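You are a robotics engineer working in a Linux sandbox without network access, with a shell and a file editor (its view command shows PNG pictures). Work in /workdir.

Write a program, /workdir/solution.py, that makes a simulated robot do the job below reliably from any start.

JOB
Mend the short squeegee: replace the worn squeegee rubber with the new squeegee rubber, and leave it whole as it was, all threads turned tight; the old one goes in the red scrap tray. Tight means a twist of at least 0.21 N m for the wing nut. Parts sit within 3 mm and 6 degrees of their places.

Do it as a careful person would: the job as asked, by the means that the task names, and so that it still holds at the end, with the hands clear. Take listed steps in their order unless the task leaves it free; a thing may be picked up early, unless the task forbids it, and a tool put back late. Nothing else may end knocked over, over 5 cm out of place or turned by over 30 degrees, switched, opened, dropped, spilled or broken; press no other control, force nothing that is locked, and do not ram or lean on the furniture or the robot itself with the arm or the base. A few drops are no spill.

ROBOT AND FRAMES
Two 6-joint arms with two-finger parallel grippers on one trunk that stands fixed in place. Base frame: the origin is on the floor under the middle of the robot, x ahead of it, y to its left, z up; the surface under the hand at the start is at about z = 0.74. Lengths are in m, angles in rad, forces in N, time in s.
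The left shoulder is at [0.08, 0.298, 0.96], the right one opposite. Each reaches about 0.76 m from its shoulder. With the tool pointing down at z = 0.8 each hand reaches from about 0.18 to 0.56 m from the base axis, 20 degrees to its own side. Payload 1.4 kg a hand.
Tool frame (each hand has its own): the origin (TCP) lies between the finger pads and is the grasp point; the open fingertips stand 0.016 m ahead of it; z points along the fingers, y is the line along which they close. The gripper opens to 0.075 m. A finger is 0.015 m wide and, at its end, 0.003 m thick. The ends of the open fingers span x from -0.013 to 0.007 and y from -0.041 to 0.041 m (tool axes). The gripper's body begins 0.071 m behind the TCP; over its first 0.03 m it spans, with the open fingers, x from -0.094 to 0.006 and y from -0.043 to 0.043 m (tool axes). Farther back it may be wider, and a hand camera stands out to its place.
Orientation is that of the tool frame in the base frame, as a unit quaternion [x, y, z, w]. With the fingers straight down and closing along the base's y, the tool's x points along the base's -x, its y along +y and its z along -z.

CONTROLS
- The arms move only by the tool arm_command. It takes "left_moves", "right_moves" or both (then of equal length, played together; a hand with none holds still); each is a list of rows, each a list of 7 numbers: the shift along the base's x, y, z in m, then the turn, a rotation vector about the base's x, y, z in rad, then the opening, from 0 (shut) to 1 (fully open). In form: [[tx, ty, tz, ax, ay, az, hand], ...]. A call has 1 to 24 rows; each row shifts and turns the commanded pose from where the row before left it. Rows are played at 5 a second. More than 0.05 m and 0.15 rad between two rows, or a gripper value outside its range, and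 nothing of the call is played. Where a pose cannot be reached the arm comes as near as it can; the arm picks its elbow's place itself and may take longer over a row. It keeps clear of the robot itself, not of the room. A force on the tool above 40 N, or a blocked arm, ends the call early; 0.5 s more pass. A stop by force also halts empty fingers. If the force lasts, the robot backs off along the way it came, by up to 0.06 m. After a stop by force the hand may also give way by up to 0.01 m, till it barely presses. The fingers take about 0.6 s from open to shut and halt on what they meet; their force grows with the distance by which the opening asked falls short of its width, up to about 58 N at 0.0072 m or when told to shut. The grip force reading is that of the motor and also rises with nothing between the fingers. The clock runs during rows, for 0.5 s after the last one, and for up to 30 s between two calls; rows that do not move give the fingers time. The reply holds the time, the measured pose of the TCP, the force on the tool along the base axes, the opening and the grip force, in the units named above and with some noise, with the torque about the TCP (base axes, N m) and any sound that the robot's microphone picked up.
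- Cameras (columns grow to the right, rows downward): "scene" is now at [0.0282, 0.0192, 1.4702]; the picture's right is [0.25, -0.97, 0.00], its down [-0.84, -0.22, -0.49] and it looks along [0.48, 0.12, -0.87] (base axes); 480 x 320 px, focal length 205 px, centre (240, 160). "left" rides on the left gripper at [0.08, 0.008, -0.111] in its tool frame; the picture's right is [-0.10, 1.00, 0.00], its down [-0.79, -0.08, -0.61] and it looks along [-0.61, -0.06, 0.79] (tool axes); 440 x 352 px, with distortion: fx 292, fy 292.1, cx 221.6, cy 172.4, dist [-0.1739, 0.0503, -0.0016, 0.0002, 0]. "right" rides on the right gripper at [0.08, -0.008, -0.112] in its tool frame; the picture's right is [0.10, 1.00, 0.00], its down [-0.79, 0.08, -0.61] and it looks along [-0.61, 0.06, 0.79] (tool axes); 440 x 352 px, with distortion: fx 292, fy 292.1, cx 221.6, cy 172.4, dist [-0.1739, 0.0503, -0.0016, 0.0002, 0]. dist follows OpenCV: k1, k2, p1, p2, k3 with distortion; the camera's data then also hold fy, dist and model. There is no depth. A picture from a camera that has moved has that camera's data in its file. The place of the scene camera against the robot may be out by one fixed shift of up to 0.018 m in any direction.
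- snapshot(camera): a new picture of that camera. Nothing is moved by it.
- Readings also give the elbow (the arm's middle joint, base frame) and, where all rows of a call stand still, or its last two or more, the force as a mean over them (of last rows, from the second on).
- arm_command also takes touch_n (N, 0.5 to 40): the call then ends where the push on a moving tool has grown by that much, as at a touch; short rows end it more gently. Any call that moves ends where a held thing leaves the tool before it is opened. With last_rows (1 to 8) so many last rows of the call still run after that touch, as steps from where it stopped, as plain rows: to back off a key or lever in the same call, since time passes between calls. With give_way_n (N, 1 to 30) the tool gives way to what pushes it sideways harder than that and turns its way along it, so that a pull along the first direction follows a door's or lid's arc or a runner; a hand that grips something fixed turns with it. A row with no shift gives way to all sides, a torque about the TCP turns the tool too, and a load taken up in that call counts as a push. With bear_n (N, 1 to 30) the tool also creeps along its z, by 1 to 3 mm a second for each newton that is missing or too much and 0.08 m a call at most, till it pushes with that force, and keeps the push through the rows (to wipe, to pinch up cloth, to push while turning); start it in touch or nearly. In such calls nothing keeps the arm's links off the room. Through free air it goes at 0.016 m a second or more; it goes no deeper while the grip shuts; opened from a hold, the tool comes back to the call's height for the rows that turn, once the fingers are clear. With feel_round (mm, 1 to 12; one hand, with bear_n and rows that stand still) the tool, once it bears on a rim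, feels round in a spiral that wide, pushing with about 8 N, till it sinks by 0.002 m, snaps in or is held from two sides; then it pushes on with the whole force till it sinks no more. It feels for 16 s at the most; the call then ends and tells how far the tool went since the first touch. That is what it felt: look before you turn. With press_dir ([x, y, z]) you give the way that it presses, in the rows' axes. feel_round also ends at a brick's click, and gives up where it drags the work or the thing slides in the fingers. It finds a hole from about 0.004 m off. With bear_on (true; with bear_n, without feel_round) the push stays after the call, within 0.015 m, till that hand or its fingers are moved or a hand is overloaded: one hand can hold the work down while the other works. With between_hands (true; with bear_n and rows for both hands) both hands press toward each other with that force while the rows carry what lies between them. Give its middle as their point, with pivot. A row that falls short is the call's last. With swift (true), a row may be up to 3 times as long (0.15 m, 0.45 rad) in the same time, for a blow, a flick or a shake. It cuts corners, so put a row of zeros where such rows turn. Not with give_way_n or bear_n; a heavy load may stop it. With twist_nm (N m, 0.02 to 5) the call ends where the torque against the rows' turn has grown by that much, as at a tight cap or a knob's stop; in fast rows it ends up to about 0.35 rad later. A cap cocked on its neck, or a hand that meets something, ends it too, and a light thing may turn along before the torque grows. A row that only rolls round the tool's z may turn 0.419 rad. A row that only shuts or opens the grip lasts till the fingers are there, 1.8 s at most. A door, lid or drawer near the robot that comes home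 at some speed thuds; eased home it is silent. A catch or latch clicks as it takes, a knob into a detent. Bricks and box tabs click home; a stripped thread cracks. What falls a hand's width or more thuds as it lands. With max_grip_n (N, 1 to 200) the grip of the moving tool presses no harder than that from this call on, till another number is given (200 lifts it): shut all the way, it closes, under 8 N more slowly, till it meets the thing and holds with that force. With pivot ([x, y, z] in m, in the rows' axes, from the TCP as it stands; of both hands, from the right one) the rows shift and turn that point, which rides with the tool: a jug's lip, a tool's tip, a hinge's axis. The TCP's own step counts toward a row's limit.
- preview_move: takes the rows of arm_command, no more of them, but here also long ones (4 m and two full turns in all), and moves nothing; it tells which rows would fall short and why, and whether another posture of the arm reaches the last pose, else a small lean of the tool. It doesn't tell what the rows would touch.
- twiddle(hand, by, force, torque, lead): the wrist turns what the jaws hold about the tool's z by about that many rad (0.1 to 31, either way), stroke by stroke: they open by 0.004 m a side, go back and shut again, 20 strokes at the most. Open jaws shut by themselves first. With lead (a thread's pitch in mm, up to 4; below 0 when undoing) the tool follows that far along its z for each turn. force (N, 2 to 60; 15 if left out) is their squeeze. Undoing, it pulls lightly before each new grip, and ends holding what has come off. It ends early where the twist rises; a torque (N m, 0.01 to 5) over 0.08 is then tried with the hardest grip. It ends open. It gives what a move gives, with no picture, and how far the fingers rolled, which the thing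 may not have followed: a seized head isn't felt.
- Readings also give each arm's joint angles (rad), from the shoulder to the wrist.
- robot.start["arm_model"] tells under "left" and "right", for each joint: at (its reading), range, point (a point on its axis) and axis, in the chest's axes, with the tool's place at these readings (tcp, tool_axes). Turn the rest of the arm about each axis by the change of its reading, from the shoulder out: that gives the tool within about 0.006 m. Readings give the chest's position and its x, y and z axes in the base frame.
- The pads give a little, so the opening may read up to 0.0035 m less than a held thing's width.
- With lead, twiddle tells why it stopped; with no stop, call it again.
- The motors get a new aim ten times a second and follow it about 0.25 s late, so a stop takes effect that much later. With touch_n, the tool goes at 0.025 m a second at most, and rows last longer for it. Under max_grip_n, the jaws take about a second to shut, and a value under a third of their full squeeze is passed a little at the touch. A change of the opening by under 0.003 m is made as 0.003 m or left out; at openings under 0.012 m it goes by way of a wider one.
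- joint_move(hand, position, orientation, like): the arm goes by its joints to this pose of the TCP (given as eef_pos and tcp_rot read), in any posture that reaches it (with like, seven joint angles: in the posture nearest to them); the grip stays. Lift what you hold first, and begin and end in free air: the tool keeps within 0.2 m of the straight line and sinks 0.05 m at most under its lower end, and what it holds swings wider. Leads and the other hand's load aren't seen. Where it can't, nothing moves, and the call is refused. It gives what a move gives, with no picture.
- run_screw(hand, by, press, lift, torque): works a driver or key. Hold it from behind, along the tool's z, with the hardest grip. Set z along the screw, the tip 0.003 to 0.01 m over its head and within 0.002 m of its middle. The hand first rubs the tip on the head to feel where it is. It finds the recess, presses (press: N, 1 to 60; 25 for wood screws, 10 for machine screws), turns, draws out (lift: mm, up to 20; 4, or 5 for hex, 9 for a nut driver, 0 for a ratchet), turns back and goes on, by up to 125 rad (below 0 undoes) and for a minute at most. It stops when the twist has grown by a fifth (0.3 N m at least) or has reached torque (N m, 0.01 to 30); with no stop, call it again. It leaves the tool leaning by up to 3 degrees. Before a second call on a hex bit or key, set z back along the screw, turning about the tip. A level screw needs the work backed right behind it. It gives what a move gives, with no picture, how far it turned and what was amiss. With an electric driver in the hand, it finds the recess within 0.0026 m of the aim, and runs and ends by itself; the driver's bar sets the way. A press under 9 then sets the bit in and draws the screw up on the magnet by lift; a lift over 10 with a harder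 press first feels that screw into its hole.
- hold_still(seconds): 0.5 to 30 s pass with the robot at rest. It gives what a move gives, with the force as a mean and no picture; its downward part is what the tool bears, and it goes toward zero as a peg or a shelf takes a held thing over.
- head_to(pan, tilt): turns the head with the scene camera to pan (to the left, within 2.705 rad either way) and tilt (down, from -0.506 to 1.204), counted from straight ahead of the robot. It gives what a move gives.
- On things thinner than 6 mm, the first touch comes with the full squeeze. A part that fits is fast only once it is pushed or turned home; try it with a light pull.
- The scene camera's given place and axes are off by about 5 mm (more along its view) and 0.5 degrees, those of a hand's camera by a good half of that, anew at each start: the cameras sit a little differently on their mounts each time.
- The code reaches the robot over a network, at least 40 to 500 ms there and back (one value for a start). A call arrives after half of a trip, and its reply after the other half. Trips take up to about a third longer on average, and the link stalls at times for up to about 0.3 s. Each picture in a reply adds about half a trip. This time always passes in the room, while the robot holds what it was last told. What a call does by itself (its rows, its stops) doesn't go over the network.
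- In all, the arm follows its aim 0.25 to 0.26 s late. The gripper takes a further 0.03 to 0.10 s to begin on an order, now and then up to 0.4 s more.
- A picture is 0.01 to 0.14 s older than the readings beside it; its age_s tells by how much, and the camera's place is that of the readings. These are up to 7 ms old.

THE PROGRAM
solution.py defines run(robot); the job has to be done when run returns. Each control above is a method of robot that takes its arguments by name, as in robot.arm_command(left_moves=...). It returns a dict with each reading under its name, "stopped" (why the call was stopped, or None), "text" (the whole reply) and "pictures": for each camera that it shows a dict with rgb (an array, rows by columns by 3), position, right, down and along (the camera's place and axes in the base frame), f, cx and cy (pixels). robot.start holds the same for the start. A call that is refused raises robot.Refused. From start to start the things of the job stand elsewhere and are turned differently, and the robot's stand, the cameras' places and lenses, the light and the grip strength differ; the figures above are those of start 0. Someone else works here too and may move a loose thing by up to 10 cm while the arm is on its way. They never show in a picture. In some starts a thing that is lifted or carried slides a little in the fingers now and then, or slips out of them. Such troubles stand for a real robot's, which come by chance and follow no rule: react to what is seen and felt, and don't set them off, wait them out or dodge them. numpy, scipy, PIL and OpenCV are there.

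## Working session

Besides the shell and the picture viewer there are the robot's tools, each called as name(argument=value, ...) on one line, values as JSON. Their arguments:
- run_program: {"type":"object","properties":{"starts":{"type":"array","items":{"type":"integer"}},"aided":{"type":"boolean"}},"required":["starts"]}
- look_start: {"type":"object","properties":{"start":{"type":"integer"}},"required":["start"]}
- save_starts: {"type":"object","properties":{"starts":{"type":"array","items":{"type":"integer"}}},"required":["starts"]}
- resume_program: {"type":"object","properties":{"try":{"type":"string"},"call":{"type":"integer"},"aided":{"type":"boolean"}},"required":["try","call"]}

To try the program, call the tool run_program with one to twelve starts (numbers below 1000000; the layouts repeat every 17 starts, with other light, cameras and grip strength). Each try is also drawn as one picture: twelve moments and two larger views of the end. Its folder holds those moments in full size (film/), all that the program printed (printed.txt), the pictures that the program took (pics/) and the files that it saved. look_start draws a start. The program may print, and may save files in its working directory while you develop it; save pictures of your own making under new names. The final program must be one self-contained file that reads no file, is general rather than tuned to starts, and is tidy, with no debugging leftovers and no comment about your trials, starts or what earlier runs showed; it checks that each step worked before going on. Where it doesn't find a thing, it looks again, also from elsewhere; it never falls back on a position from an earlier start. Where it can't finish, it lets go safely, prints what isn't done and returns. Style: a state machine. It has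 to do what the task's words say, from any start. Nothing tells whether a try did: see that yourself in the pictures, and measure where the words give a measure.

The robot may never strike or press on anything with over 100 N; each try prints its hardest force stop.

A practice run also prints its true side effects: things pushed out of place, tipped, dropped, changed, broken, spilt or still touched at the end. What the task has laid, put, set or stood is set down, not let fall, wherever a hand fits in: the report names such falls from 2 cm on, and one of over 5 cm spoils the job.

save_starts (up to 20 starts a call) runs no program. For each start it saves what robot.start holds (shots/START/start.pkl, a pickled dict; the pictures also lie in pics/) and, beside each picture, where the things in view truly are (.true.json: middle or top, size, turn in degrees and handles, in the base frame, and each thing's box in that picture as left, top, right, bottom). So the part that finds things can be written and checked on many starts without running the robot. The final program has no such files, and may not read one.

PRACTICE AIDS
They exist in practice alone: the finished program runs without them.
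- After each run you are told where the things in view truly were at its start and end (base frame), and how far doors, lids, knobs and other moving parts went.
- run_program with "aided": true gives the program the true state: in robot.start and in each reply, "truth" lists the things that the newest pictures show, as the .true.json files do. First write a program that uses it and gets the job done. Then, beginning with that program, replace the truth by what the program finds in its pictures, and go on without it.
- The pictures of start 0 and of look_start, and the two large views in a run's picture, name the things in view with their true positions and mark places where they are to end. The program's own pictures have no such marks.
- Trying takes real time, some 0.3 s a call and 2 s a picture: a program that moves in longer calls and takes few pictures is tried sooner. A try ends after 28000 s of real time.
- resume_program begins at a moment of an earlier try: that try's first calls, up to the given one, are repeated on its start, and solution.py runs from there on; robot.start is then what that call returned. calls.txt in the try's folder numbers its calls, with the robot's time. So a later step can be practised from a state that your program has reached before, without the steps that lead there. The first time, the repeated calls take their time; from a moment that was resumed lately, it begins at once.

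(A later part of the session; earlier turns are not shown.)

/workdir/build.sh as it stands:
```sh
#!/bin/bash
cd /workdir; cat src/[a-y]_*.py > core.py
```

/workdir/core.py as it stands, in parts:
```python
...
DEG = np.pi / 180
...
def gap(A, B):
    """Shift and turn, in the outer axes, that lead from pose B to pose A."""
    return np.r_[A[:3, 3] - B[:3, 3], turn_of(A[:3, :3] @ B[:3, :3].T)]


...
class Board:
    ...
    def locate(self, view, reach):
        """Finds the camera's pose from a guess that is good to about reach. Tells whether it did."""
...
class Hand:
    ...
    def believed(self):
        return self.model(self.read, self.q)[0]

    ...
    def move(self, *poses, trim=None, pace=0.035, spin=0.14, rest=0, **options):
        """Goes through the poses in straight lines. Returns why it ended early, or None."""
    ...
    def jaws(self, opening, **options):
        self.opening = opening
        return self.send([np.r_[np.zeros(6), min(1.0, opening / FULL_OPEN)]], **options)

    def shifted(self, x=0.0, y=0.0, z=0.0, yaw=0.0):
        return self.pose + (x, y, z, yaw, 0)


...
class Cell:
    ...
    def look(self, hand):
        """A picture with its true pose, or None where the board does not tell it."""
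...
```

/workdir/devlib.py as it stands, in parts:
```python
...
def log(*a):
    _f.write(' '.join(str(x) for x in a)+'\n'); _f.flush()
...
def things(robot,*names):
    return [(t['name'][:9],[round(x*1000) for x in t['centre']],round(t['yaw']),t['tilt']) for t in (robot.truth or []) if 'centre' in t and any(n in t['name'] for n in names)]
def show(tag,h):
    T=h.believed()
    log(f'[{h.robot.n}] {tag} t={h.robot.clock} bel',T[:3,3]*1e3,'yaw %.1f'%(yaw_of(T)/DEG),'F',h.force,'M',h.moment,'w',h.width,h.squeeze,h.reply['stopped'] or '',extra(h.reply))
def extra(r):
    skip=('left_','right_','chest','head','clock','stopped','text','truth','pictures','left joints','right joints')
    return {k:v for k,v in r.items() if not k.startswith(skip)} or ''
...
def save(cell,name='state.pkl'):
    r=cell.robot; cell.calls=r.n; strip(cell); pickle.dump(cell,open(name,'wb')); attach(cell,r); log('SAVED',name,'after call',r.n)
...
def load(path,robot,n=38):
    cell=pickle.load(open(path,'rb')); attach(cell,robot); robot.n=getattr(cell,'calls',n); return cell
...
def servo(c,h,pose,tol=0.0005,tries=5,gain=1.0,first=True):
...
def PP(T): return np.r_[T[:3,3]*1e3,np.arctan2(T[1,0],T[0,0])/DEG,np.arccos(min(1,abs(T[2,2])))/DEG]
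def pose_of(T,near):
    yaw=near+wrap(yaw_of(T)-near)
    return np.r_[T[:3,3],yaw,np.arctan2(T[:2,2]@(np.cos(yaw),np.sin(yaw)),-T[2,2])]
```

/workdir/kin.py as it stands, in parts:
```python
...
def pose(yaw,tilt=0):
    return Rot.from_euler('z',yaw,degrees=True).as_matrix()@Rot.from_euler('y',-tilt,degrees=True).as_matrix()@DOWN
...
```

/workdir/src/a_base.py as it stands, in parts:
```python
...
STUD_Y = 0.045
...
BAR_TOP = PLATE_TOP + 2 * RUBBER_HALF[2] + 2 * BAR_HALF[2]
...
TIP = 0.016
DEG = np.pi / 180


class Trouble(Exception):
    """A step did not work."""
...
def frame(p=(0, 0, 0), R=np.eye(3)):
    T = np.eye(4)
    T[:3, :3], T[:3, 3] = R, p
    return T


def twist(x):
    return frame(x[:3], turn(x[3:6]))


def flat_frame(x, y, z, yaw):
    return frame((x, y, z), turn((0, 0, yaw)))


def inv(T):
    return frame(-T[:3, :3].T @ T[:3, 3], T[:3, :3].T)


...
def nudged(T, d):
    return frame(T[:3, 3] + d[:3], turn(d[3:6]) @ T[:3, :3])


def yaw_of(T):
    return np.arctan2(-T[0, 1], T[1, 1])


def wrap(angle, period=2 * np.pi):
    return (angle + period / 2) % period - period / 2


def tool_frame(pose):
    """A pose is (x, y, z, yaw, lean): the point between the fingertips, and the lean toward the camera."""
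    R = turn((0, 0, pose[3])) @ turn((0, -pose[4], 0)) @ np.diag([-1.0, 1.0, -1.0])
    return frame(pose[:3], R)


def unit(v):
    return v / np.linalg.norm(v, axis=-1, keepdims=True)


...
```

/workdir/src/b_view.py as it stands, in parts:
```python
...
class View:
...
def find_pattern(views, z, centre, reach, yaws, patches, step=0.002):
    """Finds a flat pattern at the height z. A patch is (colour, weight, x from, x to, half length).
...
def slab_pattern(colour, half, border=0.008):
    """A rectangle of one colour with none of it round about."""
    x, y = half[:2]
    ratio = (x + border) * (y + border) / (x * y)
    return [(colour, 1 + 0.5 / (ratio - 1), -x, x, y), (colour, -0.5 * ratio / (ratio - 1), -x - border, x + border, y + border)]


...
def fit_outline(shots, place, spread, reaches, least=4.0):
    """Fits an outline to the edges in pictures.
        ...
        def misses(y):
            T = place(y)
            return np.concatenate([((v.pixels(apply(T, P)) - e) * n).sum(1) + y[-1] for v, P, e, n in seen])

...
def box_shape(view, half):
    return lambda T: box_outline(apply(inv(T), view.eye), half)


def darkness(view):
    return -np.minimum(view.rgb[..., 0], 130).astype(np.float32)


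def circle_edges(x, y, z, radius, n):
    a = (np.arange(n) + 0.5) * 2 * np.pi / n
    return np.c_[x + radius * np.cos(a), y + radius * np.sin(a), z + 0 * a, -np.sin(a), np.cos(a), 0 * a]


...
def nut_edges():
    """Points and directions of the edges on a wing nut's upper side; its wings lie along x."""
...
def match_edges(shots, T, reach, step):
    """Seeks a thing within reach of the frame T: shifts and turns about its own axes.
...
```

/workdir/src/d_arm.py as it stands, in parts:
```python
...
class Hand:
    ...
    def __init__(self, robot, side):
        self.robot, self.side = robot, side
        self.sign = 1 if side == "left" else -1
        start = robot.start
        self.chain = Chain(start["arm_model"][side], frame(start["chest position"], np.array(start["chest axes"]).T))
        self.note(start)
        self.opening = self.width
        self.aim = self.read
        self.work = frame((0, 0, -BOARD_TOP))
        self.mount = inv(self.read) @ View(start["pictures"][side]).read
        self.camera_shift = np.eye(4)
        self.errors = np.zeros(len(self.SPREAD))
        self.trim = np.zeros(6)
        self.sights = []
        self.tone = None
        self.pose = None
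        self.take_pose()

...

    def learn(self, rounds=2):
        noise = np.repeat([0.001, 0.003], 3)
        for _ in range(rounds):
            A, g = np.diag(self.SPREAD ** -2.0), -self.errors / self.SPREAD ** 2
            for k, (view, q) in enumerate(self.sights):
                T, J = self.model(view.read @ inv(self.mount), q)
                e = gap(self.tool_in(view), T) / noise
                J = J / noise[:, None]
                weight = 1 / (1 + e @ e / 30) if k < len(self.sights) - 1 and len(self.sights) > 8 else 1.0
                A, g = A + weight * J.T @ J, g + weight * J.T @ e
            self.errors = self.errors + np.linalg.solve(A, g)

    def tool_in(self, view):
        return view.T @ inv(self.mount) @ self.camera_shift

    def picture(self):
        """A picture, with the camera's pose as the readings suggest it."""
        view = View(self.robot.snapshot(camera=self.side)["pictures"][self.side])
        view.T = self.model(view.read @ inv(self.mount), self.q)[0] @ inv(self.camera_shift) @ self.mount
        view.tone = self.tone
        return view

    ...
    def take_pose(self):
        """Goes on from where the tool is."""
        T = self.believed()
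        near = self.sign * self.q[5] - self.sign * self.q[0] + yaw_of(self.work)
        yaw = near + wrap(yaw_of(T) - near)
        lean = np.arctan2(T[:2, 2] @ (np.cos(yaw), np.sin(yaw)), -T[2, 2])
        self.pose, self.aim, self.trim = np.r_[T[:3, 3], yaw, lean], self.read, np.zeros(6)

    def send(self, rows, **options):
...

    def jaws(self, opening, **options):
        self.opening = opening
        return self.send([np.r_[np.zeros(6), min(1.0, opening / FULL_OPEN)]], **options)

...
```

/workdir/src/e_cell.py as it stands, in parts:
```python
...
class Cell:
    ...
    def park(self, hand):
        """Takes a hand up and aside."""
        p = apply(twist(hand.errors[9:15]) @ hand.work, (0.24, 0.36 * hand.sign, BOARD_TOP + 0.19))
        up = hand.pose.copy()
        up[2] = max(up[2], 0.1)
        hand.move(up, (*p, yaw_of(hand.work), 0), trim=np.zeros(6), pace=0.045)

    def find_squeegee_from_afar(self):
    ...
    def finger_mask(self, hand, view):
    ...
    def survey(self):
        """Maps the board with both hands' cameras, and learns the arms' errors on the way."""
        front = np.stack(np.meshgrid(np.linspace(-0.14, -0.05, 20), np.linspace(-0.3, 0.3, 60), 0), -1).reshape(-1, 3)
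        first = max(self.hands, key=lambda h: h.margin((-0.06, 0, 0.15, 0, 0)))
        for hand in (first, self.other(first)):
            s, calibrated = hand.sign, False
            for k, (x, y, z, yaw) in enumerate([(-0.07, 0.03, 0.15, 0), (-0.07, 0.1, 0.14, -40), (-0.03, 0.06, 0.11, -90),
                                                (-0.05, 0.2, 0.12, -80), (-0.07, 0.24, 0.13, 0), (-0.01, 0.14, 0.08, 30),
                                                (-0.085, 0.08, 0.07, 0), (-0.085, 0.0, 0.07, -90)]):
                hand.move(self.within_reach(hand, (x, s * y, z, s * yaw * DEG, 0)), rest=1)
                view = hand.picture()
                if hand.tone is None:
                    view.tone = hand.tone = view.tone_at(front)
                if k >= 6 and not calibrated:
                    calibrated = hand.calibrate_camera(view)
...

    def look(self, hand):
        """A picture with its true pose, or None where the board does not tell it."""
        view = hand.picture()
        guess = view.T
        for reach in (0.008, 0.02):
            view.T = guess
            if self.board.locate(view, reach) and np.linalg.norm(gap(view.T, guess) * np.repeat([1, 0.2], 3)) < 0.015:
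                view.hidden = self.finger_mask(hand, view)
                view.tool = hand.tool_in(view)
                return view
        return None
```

```bash
cd /workdir && d=$(ls -d runs/* | tail -1) && echo $d && cat $d/dev.txt | sed "s/('wing nut', \[405, 65, 781\], -90, 0), //" | cut -c1-230
```

```text
runs/013_start0
[249] turned t=344.4 bel [ 0.58 46.13 29.55] yaw -133.6 F [-2.34  1.14  0.09] M [-0.12 -0.03  0.03] w 0.0115 57.5  
[252] shut t=349.7 bel [ 0.63 45.41 26.72] yaw 45.1 F [ 2.05 -0.57 -0.8 ] M [-0.01 -0.01 -0.06] w 0.0115 58.2  
[254] turned t=359.1 bel [ 0.02 45.57 27.41] yaw -133.4 F [-4.15  1.   -0.14] M [0.1  0.02 0.05] w 0.0114 57.8  
[257] shut t=364.6 bel [ 0.01 44.82 27.  ] yaw 45.1 F [ 4.38 -2.2  -0.43] M [-0.01  0.12 -0.07] w 0.0115 57.8  
[259] turned t=374.7 bel [ 0.58 46.14 27.08] yaw -133.4 F [-4.68  1.86 -0.13] M [-0.03  0.08  0.13] w 0.0114 58.2  
[262] shut t=380.1 bel [ 3.73 47.91 26.82] yaw 45.5 F [-2.64  1.67 -0.13] M [-0.03 -0.06 -0.02] w 0.0112 58.6  
[264] turned t=387.0 bel [-3.16 42.76 26.72] yaw -133.5 F [-4.73  1.59 -0.01] M [-0.26  0.12  0.06] w 0.0112 58.2  
[267] shut t=392.5 bel [ 2.58 47.63 26.54] yaw 45.7 F [ 0.06  0.55 -0.02] M [-0.07 -0.06  0.01] w 0.0114 57.9  
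[269] turned t=402.9 bel [-2.82 43.45 26.26] yaw -133.3 F [-4.41  1.29 -0.04] M [-0.23  0.14  0.13] w 0.0112 57.8  
[272] shut t=408.4 bel [-1.99 43.44 26.37] yaw 45.3 F [ 0.96 -1.25  0.75] M [ 0.    0.24 -0.02] w 0.0115 58.0  
SAVED s9.pkl after call 272
[273] turned t=416.7 bel [-0.14 49.21 25.9 ] yaw -89.9 F [2.5 0.2 0. ] M [-0.08 -0.09 -0.15] w 0.0114 58.0 stopped in row 20 (left hand): the torque grew by the amount asked; the commanded pose is now the measured one 
clock: 416.7
left_eef_pos: [0.4066, 0.1509, 0.7903]
left_tcp_rot: [0.727, 0.678, -0.065, 0.085]
left_ft_force: [2.5, 0.2, 0.0]
left_moment: [-0.08, -0.09, -0.15]
left_width: 0.0114
left_gripper_force: 58.0
left_joint angles: [0.433, 0.567, 0.0, 1.866, 0.6, 1.386, -1.199]
left_elbow: [0.2069, 0.232, 1.1829]
right_eef_pos: [0.2393, -0.3641, 0.9555]
right_tcp_rot: [-0.029, 0.999, -0.019, -0.006]
right_ft_force: [-1.2, 0.9, -1.1]
right_moment: [-0.03, 0.01, -0.02]
right_width: 0.075
right_gripper_force: 0.2
right_joint angles: [-0.239, -0.147, 0.0, 2.063, 1.229, 1.611, -0.298]
right_elbow: [0.042,
[-0.02 49.94 24.95 90.81  8.21] [('wing nut', [405, 155, 783], -72, 0), ('squeegee ', [429, 110, 767], -90, 0)]
[275] zero t=418.5 bel [-0.4  49.19 25.89] yaw -88.6 F [ 0.7  -0.17  0.41] M [ 0.02 -0.14 -0.15] w 0.0114 58.0  
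SAVED stop.pkl after call 275
[276] cmd -92.9 t=419.8 bel [-0.29 49.04 25.88] yaw -89.8 F [ 0.19 -0.8  -0.09] M [ 0.04 -0.22  0.16] w 0.0114 58.0  
[277] cmd -95.9 t=421.1 bel [-0.33 48.61 25.98] yaw -92.7 F [-2.08  0.66  0.07] M [ 0.02 -0.1   0.15] w 0.0114 58.0  
[278] cmd -98.9 t=422.5 bel [-0.02 48.71 26.08] yaw -95.8 F [-4.85  1.83  0.12] M [ 0.13 -0.04  0.15] w 0.0114 57.8  
[ 0.8  50.   25.15 84.42  8.17] [('wing nut', [405, 156, 783], -78, 0), ('wing nut', [405, 66, 782], -90, 0), ('squeegee ', [429, 110, 767], -90, 0)]
[280] cmd -101.9 t=424.4 bel [ 0.23 48.71 26.28] yaw -98.8 F [-2.23  1.26 -0.37] M [-0.02 -0.11  0.13] w 0.0114 58.0  
[281] cmd -104.9 t=425.7 bel [ 0.53 48.56 26.24] yaw -101.9 F [ 3.4   0.29 -0.24] M [-0.2  -0.07  0.17] w 0.0114 57.2  
[282] cmd -107.9 t=427.0 bel [ 0.86 48.64 25.93] yaw -104.9 F [ 1.86 -1.13 -0.14] M [ 0.   -0.19  0.15] w 0.0114 58.1  
[ 1.5  49.94 24.92 75.35  8.04] [('wing nut', [405, 156, 783], -87, 0), ('squeegee ', [429, 110, 767], -90, 0)]
[284] cmd -110.9 t=428.8 bel [ 0.95 48.46 25.8 ] yaw -107.8 F [-1.93  0.97 -0.02] M [-0.1  -0.22  0.11] w 0.0114 57.6  
[285] cmd -113.9 t=430.1 bel [ 1.04 48.36 25.89] yaw -110.9 F [-2.53  1.61 -0.01] M [-0.11 -0.18  0.14] w 0.0114 58.6  
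[286] cmd -116.9 t=431.4 bel [ 1.06 48.43 25.94] yaw -113.9 F [ 1.9  -0.87  0.74] M [0.13 0.11 0.18] w 0.0114 58.1  
[ 2.15 49.68 24.88 66.29  7.99] [('wing nut', [405, 156, 783], -96, 0), ('squeegee ', [429, 110, 767], -90, 0)]
[288] cmd -119.9 t=433.2 bel [ 1.23 48.12 25.82] yaw -117.0 F [ 2.84 -0.09  0.39] M [-0.07  0.15  0.11] w 0.0114 58.1  
[289] cmd -122.9 t=434.5 bel [ 1.46 48.22 25.81] yaw -120.0 F [ 3.79 -1.16  1.08] M [-0.01  0.13  0.14] w 0.0114 57.1  
[290] cmd -125.9 t=435.8 bel [ 1.67 48.24 25.87] yaw -122.9 F [ 3.73 -1.11  1.16] M [0.03 0.17 0.17] w 0.0114 58.1  
[ 2.78 49.35 24.91 57.32  7.89] [('wing nut', [405, 155, 782], -105, 0), ('squeegee ', [429, 110, 767], -90, 0)]
[292] cmd -128.9 t=437.7 bel [ 1.76 49.17 25.84] yaw -126.1 F [ 2.62 -1.36  0.76] M [0.08 0.05 0.14] w 0.0114 57.7  
[293] cmd -131.9 t=439.1 bel [ 1.72 49.01 25.8 ] yaw -128.9 F [ 0.48 -0.45  0.21] M [0.18 0.05 0.15] w 0.0114 58.5  
[294] cmd -134.9 t=440.4 bel [ 1.93 48.95 25.98] yaw -132.2 F [ 0.35 -0.07 -0.11] M [0.06 0.07 0.11] w 0.0114 58.0  
[ 3.28 48.9  24.94 47.84  7.81] [('wing nut', [405, 155, 783], -115, 0), ('squeegee ', [429, 110, 767], -90, 0)]
[296] cmd -137.9 t=442.3 bel [ 1.95 48.32 25.82] yaw -135.0 F [ 1.25 -0.53 -0.24] M [0.01 0.11 0.15] w 0.0114 58.0  
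[297] cmd -140.9 t=443.6 bel [ 2.01 47.7  26.03] yaw -137.7 F [ 4.36 -1.87  0.93] M [0.18 0.18 0.15] w 0.0114 58.8  
[298] cmd -137.7 t=444.5 bel [ 2.01 47.7  26.03] yaw -137.7 F [ 4.4 -2.1  1.3] M [0.17 0.14 0.18] w 0.0114 57.7  {'left hand out of reach, approached as far as the arm can': 'row 1 (row 1: joint 6 at its end (1 is at the shoulder)
[ 3.47 48.59 24.93 42.47  7.64] [('wing nut', [405, 156, 782], -120, 0), ('wing nut', [404, 66, 781], -90, 0), ('squeegee ', [429, 110, 767], -90, 0)]
clock: 444.5
left_eef_pos: [0.4088, 0.1463, 0.7909]
left_tcp_rot: [0.941, 0.327, -0.065, 0.063]
left_ft_force: [4.4, -2.1, 1.3]
left_moment: [0.17, 0.14, 0.18]
left_width: 0.0114
left_gripper_force: 57.7
left_joint angles: [0.438, 0.553, 0.0, 1.888, 0.703, 1.389, -2.035]
left_elbow: [0.204, 0.2332, 
```

```bash
cd /workdir && cat > solution.py <<'EOF'
import sys; sys.path.insert(0,'/workdir')
from devlib import *
@guarded
def run(robot):
    c=load('/workdir/runs/013_start0/s9.pkl',robot)
    h=c.hands[0]; L=10*DEG
    h.jaws(0.04); h.trim=np.zeros(6)
    for s in range(5):
        v=servo(c,h,(0,0.045,0.028,45*DEG,L),tries=3,gain=0.7,tol=0.0012)
        h.jaws(0); show('shut',h); log(things(robot,'nut')[:1])
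        save(c,f's{s}.pkl')
        tight=False
        for k in range(12):
            h.move(h.shifted(yaw=-15*DEG),rest=2)
            log('  cmd %.0f lag %.2f'%(h.pose[3]/DEG,gap(h.aim,h.read)[5]/DEG),'M',h.moment,'F',h.force,'w',h.width,h.believed()[:3,3]*1e3)
            if h.moment[2]>0.25: tight=True; break
        if tight: break
        h.jaws(0.04); h.move(h.shifted(yaw=180*DEG),spin=0.3)
    v=c.look(h); log(v and PP(v.tool),things(robot,'nut','holder'))
    for k in range(30):
        why=h.move(h.shifted(yaw=-2*DEG),rest=2)
        log('  cmd %.0f lag %.2f'%(h.pose[3]/DEG,gap(h.aim,h.read)[5]/DEG),'M',h.moment,'F',h.force,'w',h.width,h.believed()[:3,3]*1e3)
        if k%3==2: v=c.look(h); log(v and PP(v.tool),things(robot,'nut','holder'))
        if why or 'crack' in h.reply['text']: log(extra(h.reply),why); break
EOF
```

```text
(no output)
```

resume_program(try="013_start0", call=272, aided=true)

```text
start 0: the program ran to its end; ended at 544 s after 108 calls; force stops 0; side effects: squeegee nut0 is still touched; picture: runs/014_start0/film.png
truly, at the start (base frame, m): new squeegee rubber middle [0.419, 0.345, 0.761], turned -90.0 degrees; clamp bar middle [0.405, 0.11, 0.768], turned -90.0 degrees; wing nut middle [0.405, 0.155, 0.781], turned -90.0 degrees; wing nut middle [0.405, 0.065, 0.781], turned -90.0 degrees; worn squeegee rubber middle [0.393, 0.11, 0.759], turned -90.0 degrees; red scrap tray top [0.425, -0.13, 0.753], turned -90.0 degrees; red scrap tray middle [0.425, -0.13, 0.761], turned -90.0 degrees; squeegee work board middle [0.375, 0.11, 0.748], turned -90.0 degrees; squeegee holder middle [0.429, 0.11, 0.767], turned -90.0 degrees; squeegee leaflet middle [0.679, 0.192, 0.873], turned -103.0 degrees
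truly, at the end (base frame, m): new squeegee rubber middle [0.42, 0.345, 0.761], turned -90.0 degrees; clamp bar middle [0.405, 0.11, 0.768], turned -90.0 degrees; wing nut middle [0.405, 0.155, 0.782], turned 164.0 degrees; wing nut middle [0.405, 0.065, 0.781], turned -90.0 degrees; worn squeegee rubber middle [0.393, 0.11, 0.76], turned -90.0 degrees; red scrap tray top [0.425, -0.13, 0.753], turned -90.0 degrees; squeegee holder middle [0.429, 0.11, 0.767], turned -90.0 degrees; squeegee work board middle [0.375, 0.11, 0.748], turned -90.0 degrees; squeegee leaflet middle [0.679, 0.192, 0.873], turned -103.0 degrees; red scrap tray middle [0.425, -0.13, 0.761], turned -90.0 degrees
```

```bash
cd /workdir && d=$(ls -d runs/* | tail -1) && echo $d && cat $d/dev.txt | sed "s/('wing nut', \[405, 65, 781\], -90, 0), //" | grep -v servo | cut -c1-200
```

```text
runs/014_start0
[276] shut t=412.6 bel [-0.44 44.55 30.26] yaw 45.3 F [-0.28  0.17 -0.27] M [ 0.01  0.05 -0.06] w 0.0112 58.0  
[('wing nut', [405, 156, 783], 61, 0)]
SAVED s0.pkl after call 276
  cmd 30 lag -1.60 M [0.06 0.05 0.08] F [-2.8   1.02  0.02] w 0.0111 [-0.42 44.19 30.71]
  cmd 15 lag -1.58 M [0.11 0.03 0.08] F [-2.51  0.47  0.02] w 0.0111 [-0.76 44.62 30.56]
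  cmd 0 lag -1.66 M [-0.01 -0.05  0.11] F [-4.36  1.71 -0.08] w 0.0111 [-1.03 44.07 30.5 ]
  cmd -15 lag -1.45 M [0.2  0.11 0.06] F [-1.97  0.42 -0.16] w 0.0111 [-0.71 44.52 31.25]
  cmd -30 lag -1.44 M [0.14 0.01 0.09] F [-1.7   0.47 -0.18] w 0.0111 [-0.41 44.98 30.91]
  cmd -45 lag -1.73 M [ 0.03 -0.05  0.1 ] F [-3.91  1.5   0.06] w 0.0111 [-0.55 45.38 30.53]
  cmd -60 lag -1.42 M [-0.08 -0.11  0.07] F [-5.5   2.76  0.28] w 0.0111 [-0.5  44.49 30.58]
  cmd -75 lag -1.78 M [-0.03  0.04  0.05] F [1.56 0.54 0.51] w 0.0111 [-0.61 44.58 29.62]
  cmd -90 lag -1.57 M [ 0.13 -0.05  0.09] F [-4.51  1.99  0.07] w 0.0111 [-0.09 45.24 30.4 ]
  cmd -105 lag -1.56 M [ 0.12 -0.12  0.07] F [-1.24  0.18  0.2 ] w 0.0111 [-0.12 45.22 29.79]
  cmd -120 lag -1.84 M [ 0.04 -0.02  0.03] F [-1.02  0.42  0.19] w 0.0111 [ 0.26 45.96 29.69]
  cmd -135 lag -1.60 M [ 0.03 -0.07  0.03] F [-1.53  0.88  0.19] w 0.0111 [ 0.11 46.13 30.15]
[297] shut t=441.3 bel [ 0.38 46.3  29.62] yaw 45.4 F [-0.11 -1.01 -0.3 ] M [-0.06 -0.03  0.  ] w 0.0112 58.1  
[('wing nut', [405, 155, 782], -118, 0)]
SAVED s1.pkl after call 297
  cmd 30 lag -1.67 M [-0.02 -0.04  0.11] F [ 0.72 -0.83 -0.12] w 0.0112 [ 0.32 45.63 30.31]
  cmd 15 lag -1.57 M [0.05 0.03 0.09] F [ 2.16 -1.97  0.21] w 0.0111 [ 0.2  45.52 30.42]
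  cmd 0 lag -1.64 M [0.07 0.05 0.07] F [-1.91 -0.19 -0.04] w 0.0111 [ 0.05 45.46 30.14]
  cmd -15 lag -1.65 M [0.06 0.02 0.11] F [-3.69  0.71 -0.1 ] w 0.0112 [-0.14 45.33 30.59]
  cmd -30 lag -1.66 M [-0.09 -0.09  0.08] F [-3.95  0.91  0.27] w 0.0112 [-0.01 45.31 30.43]
  cmd -45 lag -1.45 M [-0.13 -0.1   0.06] F [-5.3   2.16  0.02] w 0.0112 [-0.21 44.72 30.6 ]
  cmd -60 lag -1.24 M [-0.08 -0.07  0.06] F [-0.8  -0.09  0.05] w 0.0112 [-0.04 45.06 30.59]
  cmd -75 lag -1.59 M [-0.12 -0.12  0.07] F [-4.92  2.09  0.2 ] w 0.0112 [-0.17 44.96 30.32]
  cmd -90 lag -1.53 M [ 0.03 -0.06  0.03] F [-2.99  0.6  -0.05] w 0.0112 [ 0.1  45.73 30.1 ]
  cmd -105 lag -1.57 M [ 0.07 -0.04  0.04] F [-5.12  1.29 -0.12] w 0.0112 [-0.   45.49 29.99]
  cmd -120 lag -1.52 M [ 0.04 -0.01  0.08] F [-4.06  1.85  0.09] w 0.0112 [-0.02 45.5  30.2 ]
  cmd -135 lag -1.57 M [-0.17 -0.06  0.07] F [ 3.12 -1.43  0.08] w 0.0112 [-0.16 46.29 29.74]
[316] shut t=468.1 bel [ 0.5  46.37 29.94] yaw 45.4 F [-1.35 -0.27 -0.59] M [-0.07 -0.08 -0.02] w 0.0111 58.3  
[('wing nut', [405, 156, 782], 63, 0)]
SAVED s2.pkl after call 316
  cmd 30 lag -1.79 M [ 0.01 -0.05  0.07] F [ 2.55 -2.07  0.21] w 0.0111 [ 0.44 46.41 29.92]
  cmd 15 lag -1.77 M [0.04 0.04 0.04] F [-0.42 -1.2  -0.04] w 0.0111 [-0.08 46.09 30.33]
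  cmd 0 lag -1.73 M [0.01 0.07 0.06] F [-2.02  0.2   0.23] w 0.0111 [ 0.22 45.67 30.84]
  cmd -15 lag -1.62 M [-0.13 -0.08  0.05] F [-1.28  0.   -0.09] w 0.0111 [ 0.19 45.83 30.59]
  cmd -30 lag -1.77 M [0.05 0.03 0.08] F [-0.66  0.    0.52] w 0.0111 [ 0.07 45.55 30.92]
  cmd -45 lag -1.47 M [-0.15 -0.18  0.11] F [-5.25  2.16  0.49] w 0.0111 [-0.18 45.47 31.  ]
  cmd -60 lag -1.50 M [-0.15 -0.12  0.09] F [-4.73  1.17 -0.18] w 0.0111 [-0.01 45.21 31.43]
  cmd -75 lag -1.44 M [-0.02  0.    0.05] F [-0.58  0.02  0.34] w 0.0111 [-0.29 45.8  29.78]
  cmd -90 lag -1.38 M [ 0.01 -0.03  0.09] F [-4.87  1.59 -0.1 ] w 0.0111 [-0.24 46.18 30.29]
  cmd -105 lag -1.54 M [ 0.01 -0.07  0.09] F [-4.04  1.45  0.02] w 0.0111 [-0.03 46.54 30.23]
  cmd -120 lag -1.54 M [-0.01 -0.03  0.07] F [-3.07  0.57  0.13] w 0.0111 [ 0.15 47.32 29.84]
  cmd -135 lag -1.42 M [-0.03 -0.05  0.08] F [-1.    0.35 -0.54] w 0.0111 [-0.3  47.18 29.58]
[337] shut t=496.9 bel [ 0.95 46.77 30.29] yaw 45.3 F [-1.45  0.64  0.55] M [-0.05 -0.02 -0.08] w 0.0111 57.9  
[('wing nut', [405, 156, 781], -117, 0)]
SAVED s3.pkl after call 337
  cmd 30 lag -2.08 M [ 0.05 -0.07  0.11] F [-4.57  0.89  0.8 ] w 0.0111 [ 0.95 46.17 30.45]
  cmd 15 lag -2.74 M [-0.01 -0.13  0.28] F [-2.71 -0.64  1.28] w 0.0111 [ 0.94 45.78 30.33]
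[   0.53   45.58   30.03 -162.22    9.62] [('wing nut', [405, 156, 781], -144, 0), ('wing nut', [405, 66, 781], -90, 0), ('squeegee ', [429, 110, 767], -90, 0)]
  cmd 13 lag -2.78 M [ 0.04 -0.17  0.27] F [ 1.28 -1.84  2.72] w 0.0111 [ 0.95 45.69 30.41]
  cmd 11 lag -2.80 M [ 0.03 -0.16  0.28] F [ 0.99 -1.73  2.09] w 0.0111 [ 0.86 45.44 30.33]
  cmd 9 lag -2.96 M [ 0.01 -0.2   0.34] F [ 1.13 -1.61  1.94] w 0.0111 [ 0.8  45.34 30.33]
[   0.47   45.56   29.99 -168.      9.54] [('wing nut', [405, 156, 781], -149, 0), ('wing nut', [405, 66, 781], -90, 0), ('squeegee ', [429, 110, 767], -90, 0)]
  cmd 7 lag -3.00 M [-0.07 -0.15  0.32] F [-1.62 -0.07  1.19] w 0.0111 [ 0.43 44.7  30.65]
  cmd 5 lag -3.29 M [-0.12 -0.13  0.37] F [-2.2   0.77  1.38] w 0.0111 [ 0.35 44.47 30.67]
  cmd 3 lag -3.56 M [-0.09 -0.13  0.4 ] F [ 0.89 -0.86  1.32] w 0.0111 [ 0.32 44.64 30.67]
[   0.48   45.54   29.98 -173.25    9.52] [('wing nut', [405, 156, 781], -154, 0), ('wing nut', [405, 66, 781], -90, 0), ('squeegee ', [429, 110, 767], -90, 0)]
  cmd 1 lag -3.40 M [-0.29 -0.04  0.39] F [-4.71  3.05  0.78] w 0.0111 [ 0.34 44.39 30.6 ]
  cmd -1 lag -3.54 M [-0.11 -0.16  0.43] F [-1.37 -0.61  0.61] w 0.0111 [ 0.57 45.44 30.54]
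  cmd -3 lag -3.72 M [-0.19 -0.17  0.45] F [-6.17  2.01  0.16] w 0.0111 [ 0.5  44.91 30.75]
[   0.52   45.48   30.11 -178.98    9.36] [('wing nut', [405, 156, 782], -160, 0), ('wing nut', [405, 66, 782], -90, 0), ('squeegee ', [429, 110, 767], -90, 0)]
  cmd -5 lag -3.98 M [-0.23 -0.1   0.44] F [-3.19  1.24  0.36] w 0.0111 [ 0.33 44.81 30.66]
  cmd -7 lag -4.02 M [-0.22 -0.07  0.47] F [-3.67  1.15  0.01] w 0.0111 [ 0.62 44.44 30.87]
  cmd -9 lag -4.17 M [-0.19 -0.12  0.53] F [-0.9  -0.5  -0.02] w 0.0111 [ 0.68 44.65 30.98]
[  0.55  45.46  30.13 175.52   9.33] [('wing nut', [405, 156, 782], -165, 0), ('wing nut', [405, 66, 782], -90, 0), ('squeegee ', [429, 110, 767], -90, 0)]
  cmd -11 lag -4.31 M [-0.22 -0.07  0.53] F [-2.99  1.13  0.46] w 0.0111 [ 0.52 44.46 30.68]
  cmd -13 lag -4.46 M [-0.25 -0.06  0.57] F [-4.16  1.76  0.16] w 0.0111 [ 0.51 44.33 31.  ]
  cmd -15 lag -4.39 M [-0.26 -0.16  0.59] F [ 1.93 -0.2   1.94] w 0.0111 [ 0.42 44.51 30.63]
[  0.43  45.45  29.9  169.82   9.36] [('wing nut', [405, 156, 781], -170, 0), ('wing nut', [405, 66, 781], -90, 0), ('squeegee ', [429, 110, 767], -90, 0)]
  cmd -17 lag -4.76 M [-0.3  -0.16  0.6 ] F [-3.54  1.71  0.11] w 0.0111 [ 0.43 44.38 30.73]
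  cmd -19 lag -4.89 M [-0.29 -0.11  0.65] F [-4.56  2.54  0.15] w 0.0112 [ 0.38 44.25 30.74]
  cmd -21 lag -4.91 M [-0.37 -0.06  0.65] F [-0.4   1.77  0.1 ] w 0.0112 [ 0.27 44.04 30.96]
[  0.35  45.51  30.15 164.44   9.37] [('wing nut', [405, 156, 782], -175, 0), ('wing nut', [405, 66, 781], -90, 0), ('squeegee ', [429, 110, 767], -90, 0)]
  cmd -23 lag -5.02 M [-0.33 -0.22  0.63] F [-5.93  2.36  0.26] w 0.0112 [ 0.16 44.49 30.91]
  cmd -25 lag -5.06 M [-0.35  0.03  0.66] F [ 3.93 -0.25  1.33] w 0.0112 [ 0.04 44.3  31.21]
  cmd -27 lag -5.26 M [-0.4   0.06  0.69] F [1.64 0.66 2.02] w 0.0112 [-0.04 44.5  30.94]
[  0.29  45.47  30.11 158.77   9.27] [('wing nut', [405, 156, 782], 180, 0), ('wing nut', [405, 66, 781], -90, 0), ('squeegee ', [429, 110, 767], -90, 0)]
  cmd -29 lag -5.25 M [-0.32  0.08  0.71] F [0.5  0.53 1.41] w 0.0112 [ 0.03 44.46 30.94]
  cmd -31 lag -5.71 M [-0.4   0.02  0.76] F [0.55 0.5  0.13] w 0.0112 [ 0.07 44.42 31.15]
  cmd -33 lag -5.55 M [-0.32  0.03  0.77] F [ 3.14 -1.24  2.15] w 0.0112 [-0.05 44.68 30.97]
[  0.25  45.53  30.05 153.15   9.49] [('wing nut', [405, 156, 781], 175, 0), ('wing nut', [405, 66, 781], -90, 0), ('squeegee ', [429, 110, 767], -90, 0)]
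  cmd -35 lag -5.89 M [-0.53  0.08  0.75] F [-4.14  3.55  0.4 ] w 0.0112 [-0.07 44.35 30.81]
  cmd -37 lag -5.95 M [-0.35  0.1   0.84] F [ 0.02  1.15 -0.03] w 0.0112 [-0.09 44.14 30.9 ]
  cmd -39 lag -6.02 M [-0.41  0.06  0.84] F [-1.43  1.76  0.78] w 0.0112 [-0.2  44.13 30.72]
[  0.22  45.51  30.05 147.6    9.47] [('wing nut', [405, 155, 781], 170, 0), ('squeegee ', [429, 110, 767], -90, 0)]
  cmd -41 lag -6.17 M [-0.39  0.13  0.81] F [ 3.44 -0.01  3.2 ] w 0.0112 [-0.31 44.   30.72]
  cmd -43 lag -6.01 M [-0.54  0.2   0.87] F [-2.93  4.39  0.36] w 0.0114 [-0.41 43.81 30.57]
  cmd -45 lag -6.30 M [-0.4   0.    0.85] F [-4.61  2.65  0.69] w 0.0114 [-0.39 44.12 30.61]
[  0.23  45.51  30.15 141.88   9.3 ] [('wing nut', [405, 155, 782], 164, 0), ('squeegee ', [429, 110, 767], -90, 0)]
```

```bash
cd /workdir && python3 - <<'EOF'
s=open('src/d_arm.py').read()
s=s.replace('''        self.sights = []
''','''        self.unread = np.zeros(6)
        self.load = None
        self.sights = []
''')
s=s.replace('''    def learn(self, rounds=2):''','''    def where(self):
        """The tool's true pose: the readings, and what the last picture showed beyond them."""
        return nudged(self.believed(), self.unread)

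    def twisting(self):
        """The torque with which the wrist strives to turn clockwise, its own friction included."""
        return -gap(self.aim, self.read)[5] * WRIST_STIFFNESS

    def learn(self, rounds=2):''')
s=s.replace('''        T = self.believed()
        near = self.sign * self.q[5] - self.sign * self.q[0] + yaw_of(self.work)
        yaw = near + wrap(yaw_of(T) - near)
        lean = np.arctan2(T[:2, 2] @ (np.cos(yaw), np.sin(yaw)), -T[2, 2])
        self.pose, self.aim, self.trim = np.r_[T[:3, 3], yaw, lean], self.read, np.zeros(6)
''','''        self.pose = pose_of(self.where(), self.sign * (self.q[5] - self.q[0]) + yaw_of(self.work))
        self.aim, self.trim = self.read, gap(self.believed(), tool_frame(self.pose))
''')
s=s.replace('''    def jaws(self, opening, **options):''','''    def miss(self):
        return gap(tool_frame(self.pose), self.where())

    def correct(self, pose=None, gain=(0.7, 0.7, 0.8), **options):
        """Goes on to pose, making up for most of what the tool now misses."""
        trim = self.trim + self.miss() * np.r_[gain, 0.6, 0.6, 0.6]
        return self.move(self.pose if pose is None else pose, trim=np.clip(trim, -TRIM_LIMIT, TRIM_LIMIT), rest=2, **options)

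    def settle(self, tolerance, tries=3):
        for _ in range(tries):
            if np.linalg.norm(self.miss()[:3]) < tolerance or self.correct():
                return

    def jaws(self, opening, **options):''')
open('src/d_arm.py','w').write(s)
s=open('src/a_base.py').read()
s=s.replace('''def unit(v):''','''def pose_of(T, near):
    """The pose of a tool frame, with its yaw taken close to near."""
    yaw = near + wrap(yaw_of(T) - near)
    return np.r_[T[:3, 3], yaw, np.arctan2(T[:2, 2] @ (np.cos(yaw), np.sin(yaw)), -T[2, 2])]


def tilt_of(T):
    return np.arccos(np.clip(T[2, 2], -1, 1))


def unit(v):''')
s=s.replace("DEG = np.pi / 180\n","DEG = np.pi / 180\nWRIST_STIFFNESS = 9.7\nTRIM_LIMIT = np.repeat([0.012, 0.08], 3)\n")
open('src/a_base.py','w').write(s)
s=open('src/b_view.py').read()
s=s.replace("return -np.minimum(view.rgb[..., 0], 130).astype(np.float32)","return -np.minimum(view.rgb.max(2), 130).astype(np.float32)")
open('src/b_view.py','w').write(s)
s=open('src/e_cell.py').read()
a=s.index('    def look(self, hand):')
s=s[:a]+'''    def look(self, hand):
        """A picture. It is sure where the board told its camera's pose; else that rests on the readings."""
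        view = hand.picture()
        guess, view.sure = view.T, False
        for reach in (0.008, 0.02):
            view.T = guess
            if self.board.locate(view, reach) and np.linalg.norm(gap(view.T, guess) * np.repeat([1, 0.2], 3)) < 0.015:
                view.sure = True
                break
        else:
            view.T = guess
        view.hidden = self.finger_mask(hand, view)
        view.tool = hand.tool_in(view)
        hand.unread = gap(view.tool, hand.believed())
        return view

    def travel(self, hand, pose, height=0.06):
        """Goes up, across and down to pose."""
        other = self.other(hand)
        if not other.parked:
            self.park(other)
        hand.parked = False
        pose = np.array(pose, float)
        way = [np.r_[p[:2], max(height, p[2]), p[3:]] for p in (hand.pose, pose)]
        if hand.pose[2] < height - 0.002:
            self.check(hand, hand.move(way[0], pace=0.02))
        hand.unread = np.zeros(6)
        self.check(hand, hand.move(way[1], trim=np.zeros(6), pace=0.03, spin=0.2, rest=int(pose[2] >= height)))
        if pose[2] < height:
            self.check(hand, hand.move(pose, pace=0.015, rest=1))

    def check(self, hand, why):
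        """Raises Trouble where a move ended early or the load is gone."""
        if hand.load and hand.width < hand.load.width - 0.004:
            part, hand.load = hand.load, None
            raise Trouble(f"the {part.name} slipped out of the fingers")
        if why:
            raise Trouble(f"the {hand.side} arm {why}")

    def steer(self, hand, pose, tolerance, tries=4):
        """Brings the tool from close by to pose, by its pictures. Returns the last of them."""
        for _ in range(tries):
            self.check(hand, hand.correct(np.array(pose, float)))
            hand.settle(tolerance, 1)
            view = self.look(hand)
            if np.linalg.norm(hand.miss()[:3]) < tolerance:
                break
        return view


'''
s=s.replace('''        hand.move(up, (*p, yaw_of(hand.work), 0), trim=np.zeros(6), pace=0.045)
''','''        hand.move(up, (*p, yaw_of(hand.work), 0), trim=np.zeros(6), pace=0.045, spin=0.2)
        hand.parked = True
''')
s=s.replace('''            s, calibrated = hand.sign, False
''','''            s, calibrated, hand.parked = hand.sign, False, False
''')
open('src/e_cell.py','w').write(s)
EOF
cat > src/f_parts.py <<'EOF'
# ---------------------------------------------------------------- the parts

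class Slab:
    """The clamp bar or a rubber. Its frame T lies on its underside, midway between its holes."""

    def __init__(self, name, colour, half, hole_x, T=None):
        self.name, self.colour, self.half, self.T = name, colour, half, T
        self.width, self.height = 2 * half[0], 2 * half[2]
        self.middle = frame((-hole_x, 0, half[2]))
        self.holes = np.vstack([circle_edges(0, s * STUD_Y, self.height, 0.0036, 16) for s in (-1, 1)])
        self.held = None

    def shade(self, view):
        """An image that is high on this part."""
        if self.colour == "dark":
            return darkness(view)
        return 200 * view.greenness if self.colour == "green" else 120 * view.warmth

    def fit(self, views, T, spread, reaches=(8, 6, 4, 2, 2)):
        """The frame near T at which the outline fits the pictures, and the share of it that was found."""
        shots = [(v, self.shade(v), box_shape(v, self.half), v.hidden) for v in views]
        x, share = fit_outline(shots, lambda y: T @ twist(y) @ self.middle, spread, reaches)
        return T @ twist(x), share

    def seek(self, views, T, reach, swing):
        """The rough frame of the part, within reach and swing of the level frame T, and how well it fits."""
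        pattern, top = slab_pattern(self.colour, self.half), T @ self.middle @ frame((0, 0, self.half[2]))
        z, fit = top[2, 3], 0.0
        for far, wide, step, notch in ((reach, swing, 0.002, 3 * DEG), (0.006, 3 * DEG, 0.001, DEG)):
            top, fit = find_pattern(views, z, top[:2, 3], far, yaw_of(top) + np.arange(-wide, wide + 1e-6, notch), pattern, step)
        return top @ frame((0, 0, -self.half[2])) @ inv(self.middle), fit

    def turned(self, T):
        return T @ self.middle @ flat_frame(0, 0, 0, np.pi) @ inv(self.middle)


class Nut:
    """A wing nut. Its frame T lies under its hub, with x along the wings."""
    EDGES = nut_edges()
    name, width, height = "wing nut", 0.013, 0.019

    def __init__(self, end):
        self.end = end
        self.T = flat_frame(0, end * STUD_Y, BAR_TOP, np.pi / 2)
        self.held = None

    def match(self, views, T, reach, swing, rise=0.0):
        return match_edges([(v, self.EDGES) for v in views], T, (*np.broadcast_to(reach, 2), rise, 0, 0, swing),
                           (0.001, 0.001, 0.001, 1, 1, 0.15))


EOF
./build.sh
cat > solution.py <<'EOF'
import sys; sys.path.insert(0,'/workdir')
from devlib import *
@guarded
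def run(robot):
    c=load('/workdir/runs/011_start0/state.pkl',robot)
    for k in c.hands: k.unread=np.zeros(6); k.load=None; k.parked=True
    h=c.hands[0]; L=10*DEG; views=[]
    def look(tag,v=None):
        v=v or c.look(h); views.append((tag,v,h.width)); log(tag,v.sure,PP(v.tool),'F',h.force,'w',h.width,things(robot,*names)); return v
    names=('nut',)
    h.opening=0.043
    c.travel(h,(0,-0.045,0.04,-90*DEG,L)); look('above')
    look('at',c.steer(h,(0,-0.045,0.0285,-90*DEG,L),0.0012))
    h.jaws(0); h.move(h.shifted(yaw=135*DEG),spin=0.3,rest=1)
    for s in range(13):
        h.jaws(0.043); h.move((0,-0.045,0.0285 if s<12 else 0.033,-135*DEG,L),spin=0.4,rest=1); e=h.miss(); h.settle(0.002,2); log('back',e[:3]*1e3,h.miss()[:3]*1e3)
        h.jaws(0); h.move(h.shifted(yaw=180*DEG,z=0.0005),spin=0.4,rest=1)
    look('off')
    h.move(h.shifted(z=0.016),pace=0.005,rest=1); look('lifted')
    c.travel(h,(-0.075,-0.06,0.014,0,L),height=0.05); look('low')
    for z in (0.008,0.005,0.0035):
        h.correct(np.r_[h.pose[:2],z,h.pose[3:]]); log(PP(h.where()),h.force)
    h.jaws(0.03); look('set')
    names=('bar','holder','worn')
    h.opening=0.036
    c.travel(h,(0,0.018,0.035,-90*DEG,L),height=0.05); look('bar above')
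    look('bar at',c.steer(h,(0,0.018,0.0175,-90*DEG,L),0.001))
    h.jaws(0); look('bar shut')
    save(c,'bar.pkl')
    for k in range(6):
        h.move(h.shifted(z=0.005),pace=0.0025,rest=2); look('bar lift')
    c.travel(h,(-0.13,0.018,0.014,-90*DEG,L),height=0.047); look('bar low')
    for z in (0.008,0.004,0.002):
        h.correct(np.r_[h.pose[:2],z,h.pose[3:]]); log(PP(h.where()),h.force)
    h.jaws(0.034); look('bar set')
    h=c.hands[1]; h.opening=0.056
    c.travel(h,(-0.0115,-0.018,0.035,90*DEG,L)); look('old above')
    look('old at',c.steer(h,(-0.0115,-0.018,0.0085,90*DEG,L),0.001))
    save(c,'old.pkl')
    h.jaws(0); look('old shut')
    for k in range(7):
        h.move(h.shifted(z=0.0055),pace=0.00275,rest=2); look('old lift')
    c.travel(h,(0.02,-0.258,0.02,90*DEG,L),height=0.048); look('old low')
    for z in (0.012,0.008,0.006):
        h.correct(np.r_[h.pose[:2],z,h.pose[3:]]); log(PP(h.where()),h.force)
    h.jaws(0.054); look('old set')
    h=c.hands[0]; h.opening=0.058
    for p in ((0,0.02,0.06,-90*DEG,L),(0,-0.04,0.06,-90*DEG,0),(0.0,0,0.07,-135*DEG,0),(0.0,0,0.07,0,0),(0.02,0,0.07,-45*DEG,0)):
        c.travel(h,p); look('studs')
    names=('new',)
    c.travel(h,(0.014,0.253,0.08,-90*DEG,L)); look('new far')
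    c.travel(h,(0.014,0.253,0.035,-90*DEG,L),height=0.03); look('new above')
    look('new at',c.steer(h,(0.0145,0.253,0.0105,-90*DEG,L),0.001))
    h.jaws(0); look('new shut')
    c.travel(h,(-0.0115,0.018,0.05,-90*DEG,L),height=0.05); look('new hover')
    save(c)
    pickle.dump(views,open('views.pkl','wb'))
EOF
```

```text
(no output)
```

resume_program(try="011_start0", call=194, aided=true)

```text
start 0: the program ran to its end; ended at 518 s after 182 calls; force stops 0; side effects: squeegee rubber is still touched; picture: runs/015_start0/film.png
truly, at the start (base frame, m): new squeegee rubber middle [0.419, 0.345, 0.761], turned -90.0 degrees; clamp bar middle [0.405, 0.11, 0.768], turned -90.0 degrees; wing nut middle [0.405, 0.155, 0.781], turned -90.0 degrees; wing nut middle [0.405, 0.065, 0.781], turned -90.0 degrees; worn squeegee rubber middle [0.393, 0.11, 0.759], turned -90.0 degrees; red scrap tray top [0.425, -0.13, 0.753], turned -90.0 degrees; red scrap tray middle [0.425, -0.13, 0.761], turned -90.0 degrees; squeegee work board middle [0.375, 0.11, 0.748], turned -90.0 degrees; squeegee holder middle [0.429, 0.11, 0.767], turned -90.0 degrees; squeegee leaflet middle [0.679, 0.192, 0.873], turned -103.0 degrees
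truly, at the end (base frame, m): new squeegee rubber middle [0.391, 0.108, 0.804], turned -90.0 degrees; clamp bar middle [0.274, 0.11, 0.753], turned -90.0 degrees; wing nut middle [0.329, 0.169, 0.758], turned 163.0 degrees; wing nut middle [0.332, 0.053, 0.758], turned 159.0 degrees; worn squeegee rubber middle [0.426, -0.137, 0.757], turned -90.0 degrees; red scrap tray top [0.425, -0.13, 0.753], turned -90.0 degrees; squeegee work board middle [0.375, 0.11, 0.748], turned -90.0 degrees; squeegee holder middle [0.429, 0.11, 0.767], turned -90.0 degrees; red scrap tray middle [0.425, -0.13, 0.761], turned -90.0 degrees; squeegee leaflet middle [0.679, 0.192, 0.873], turned -103.0 degrees
```

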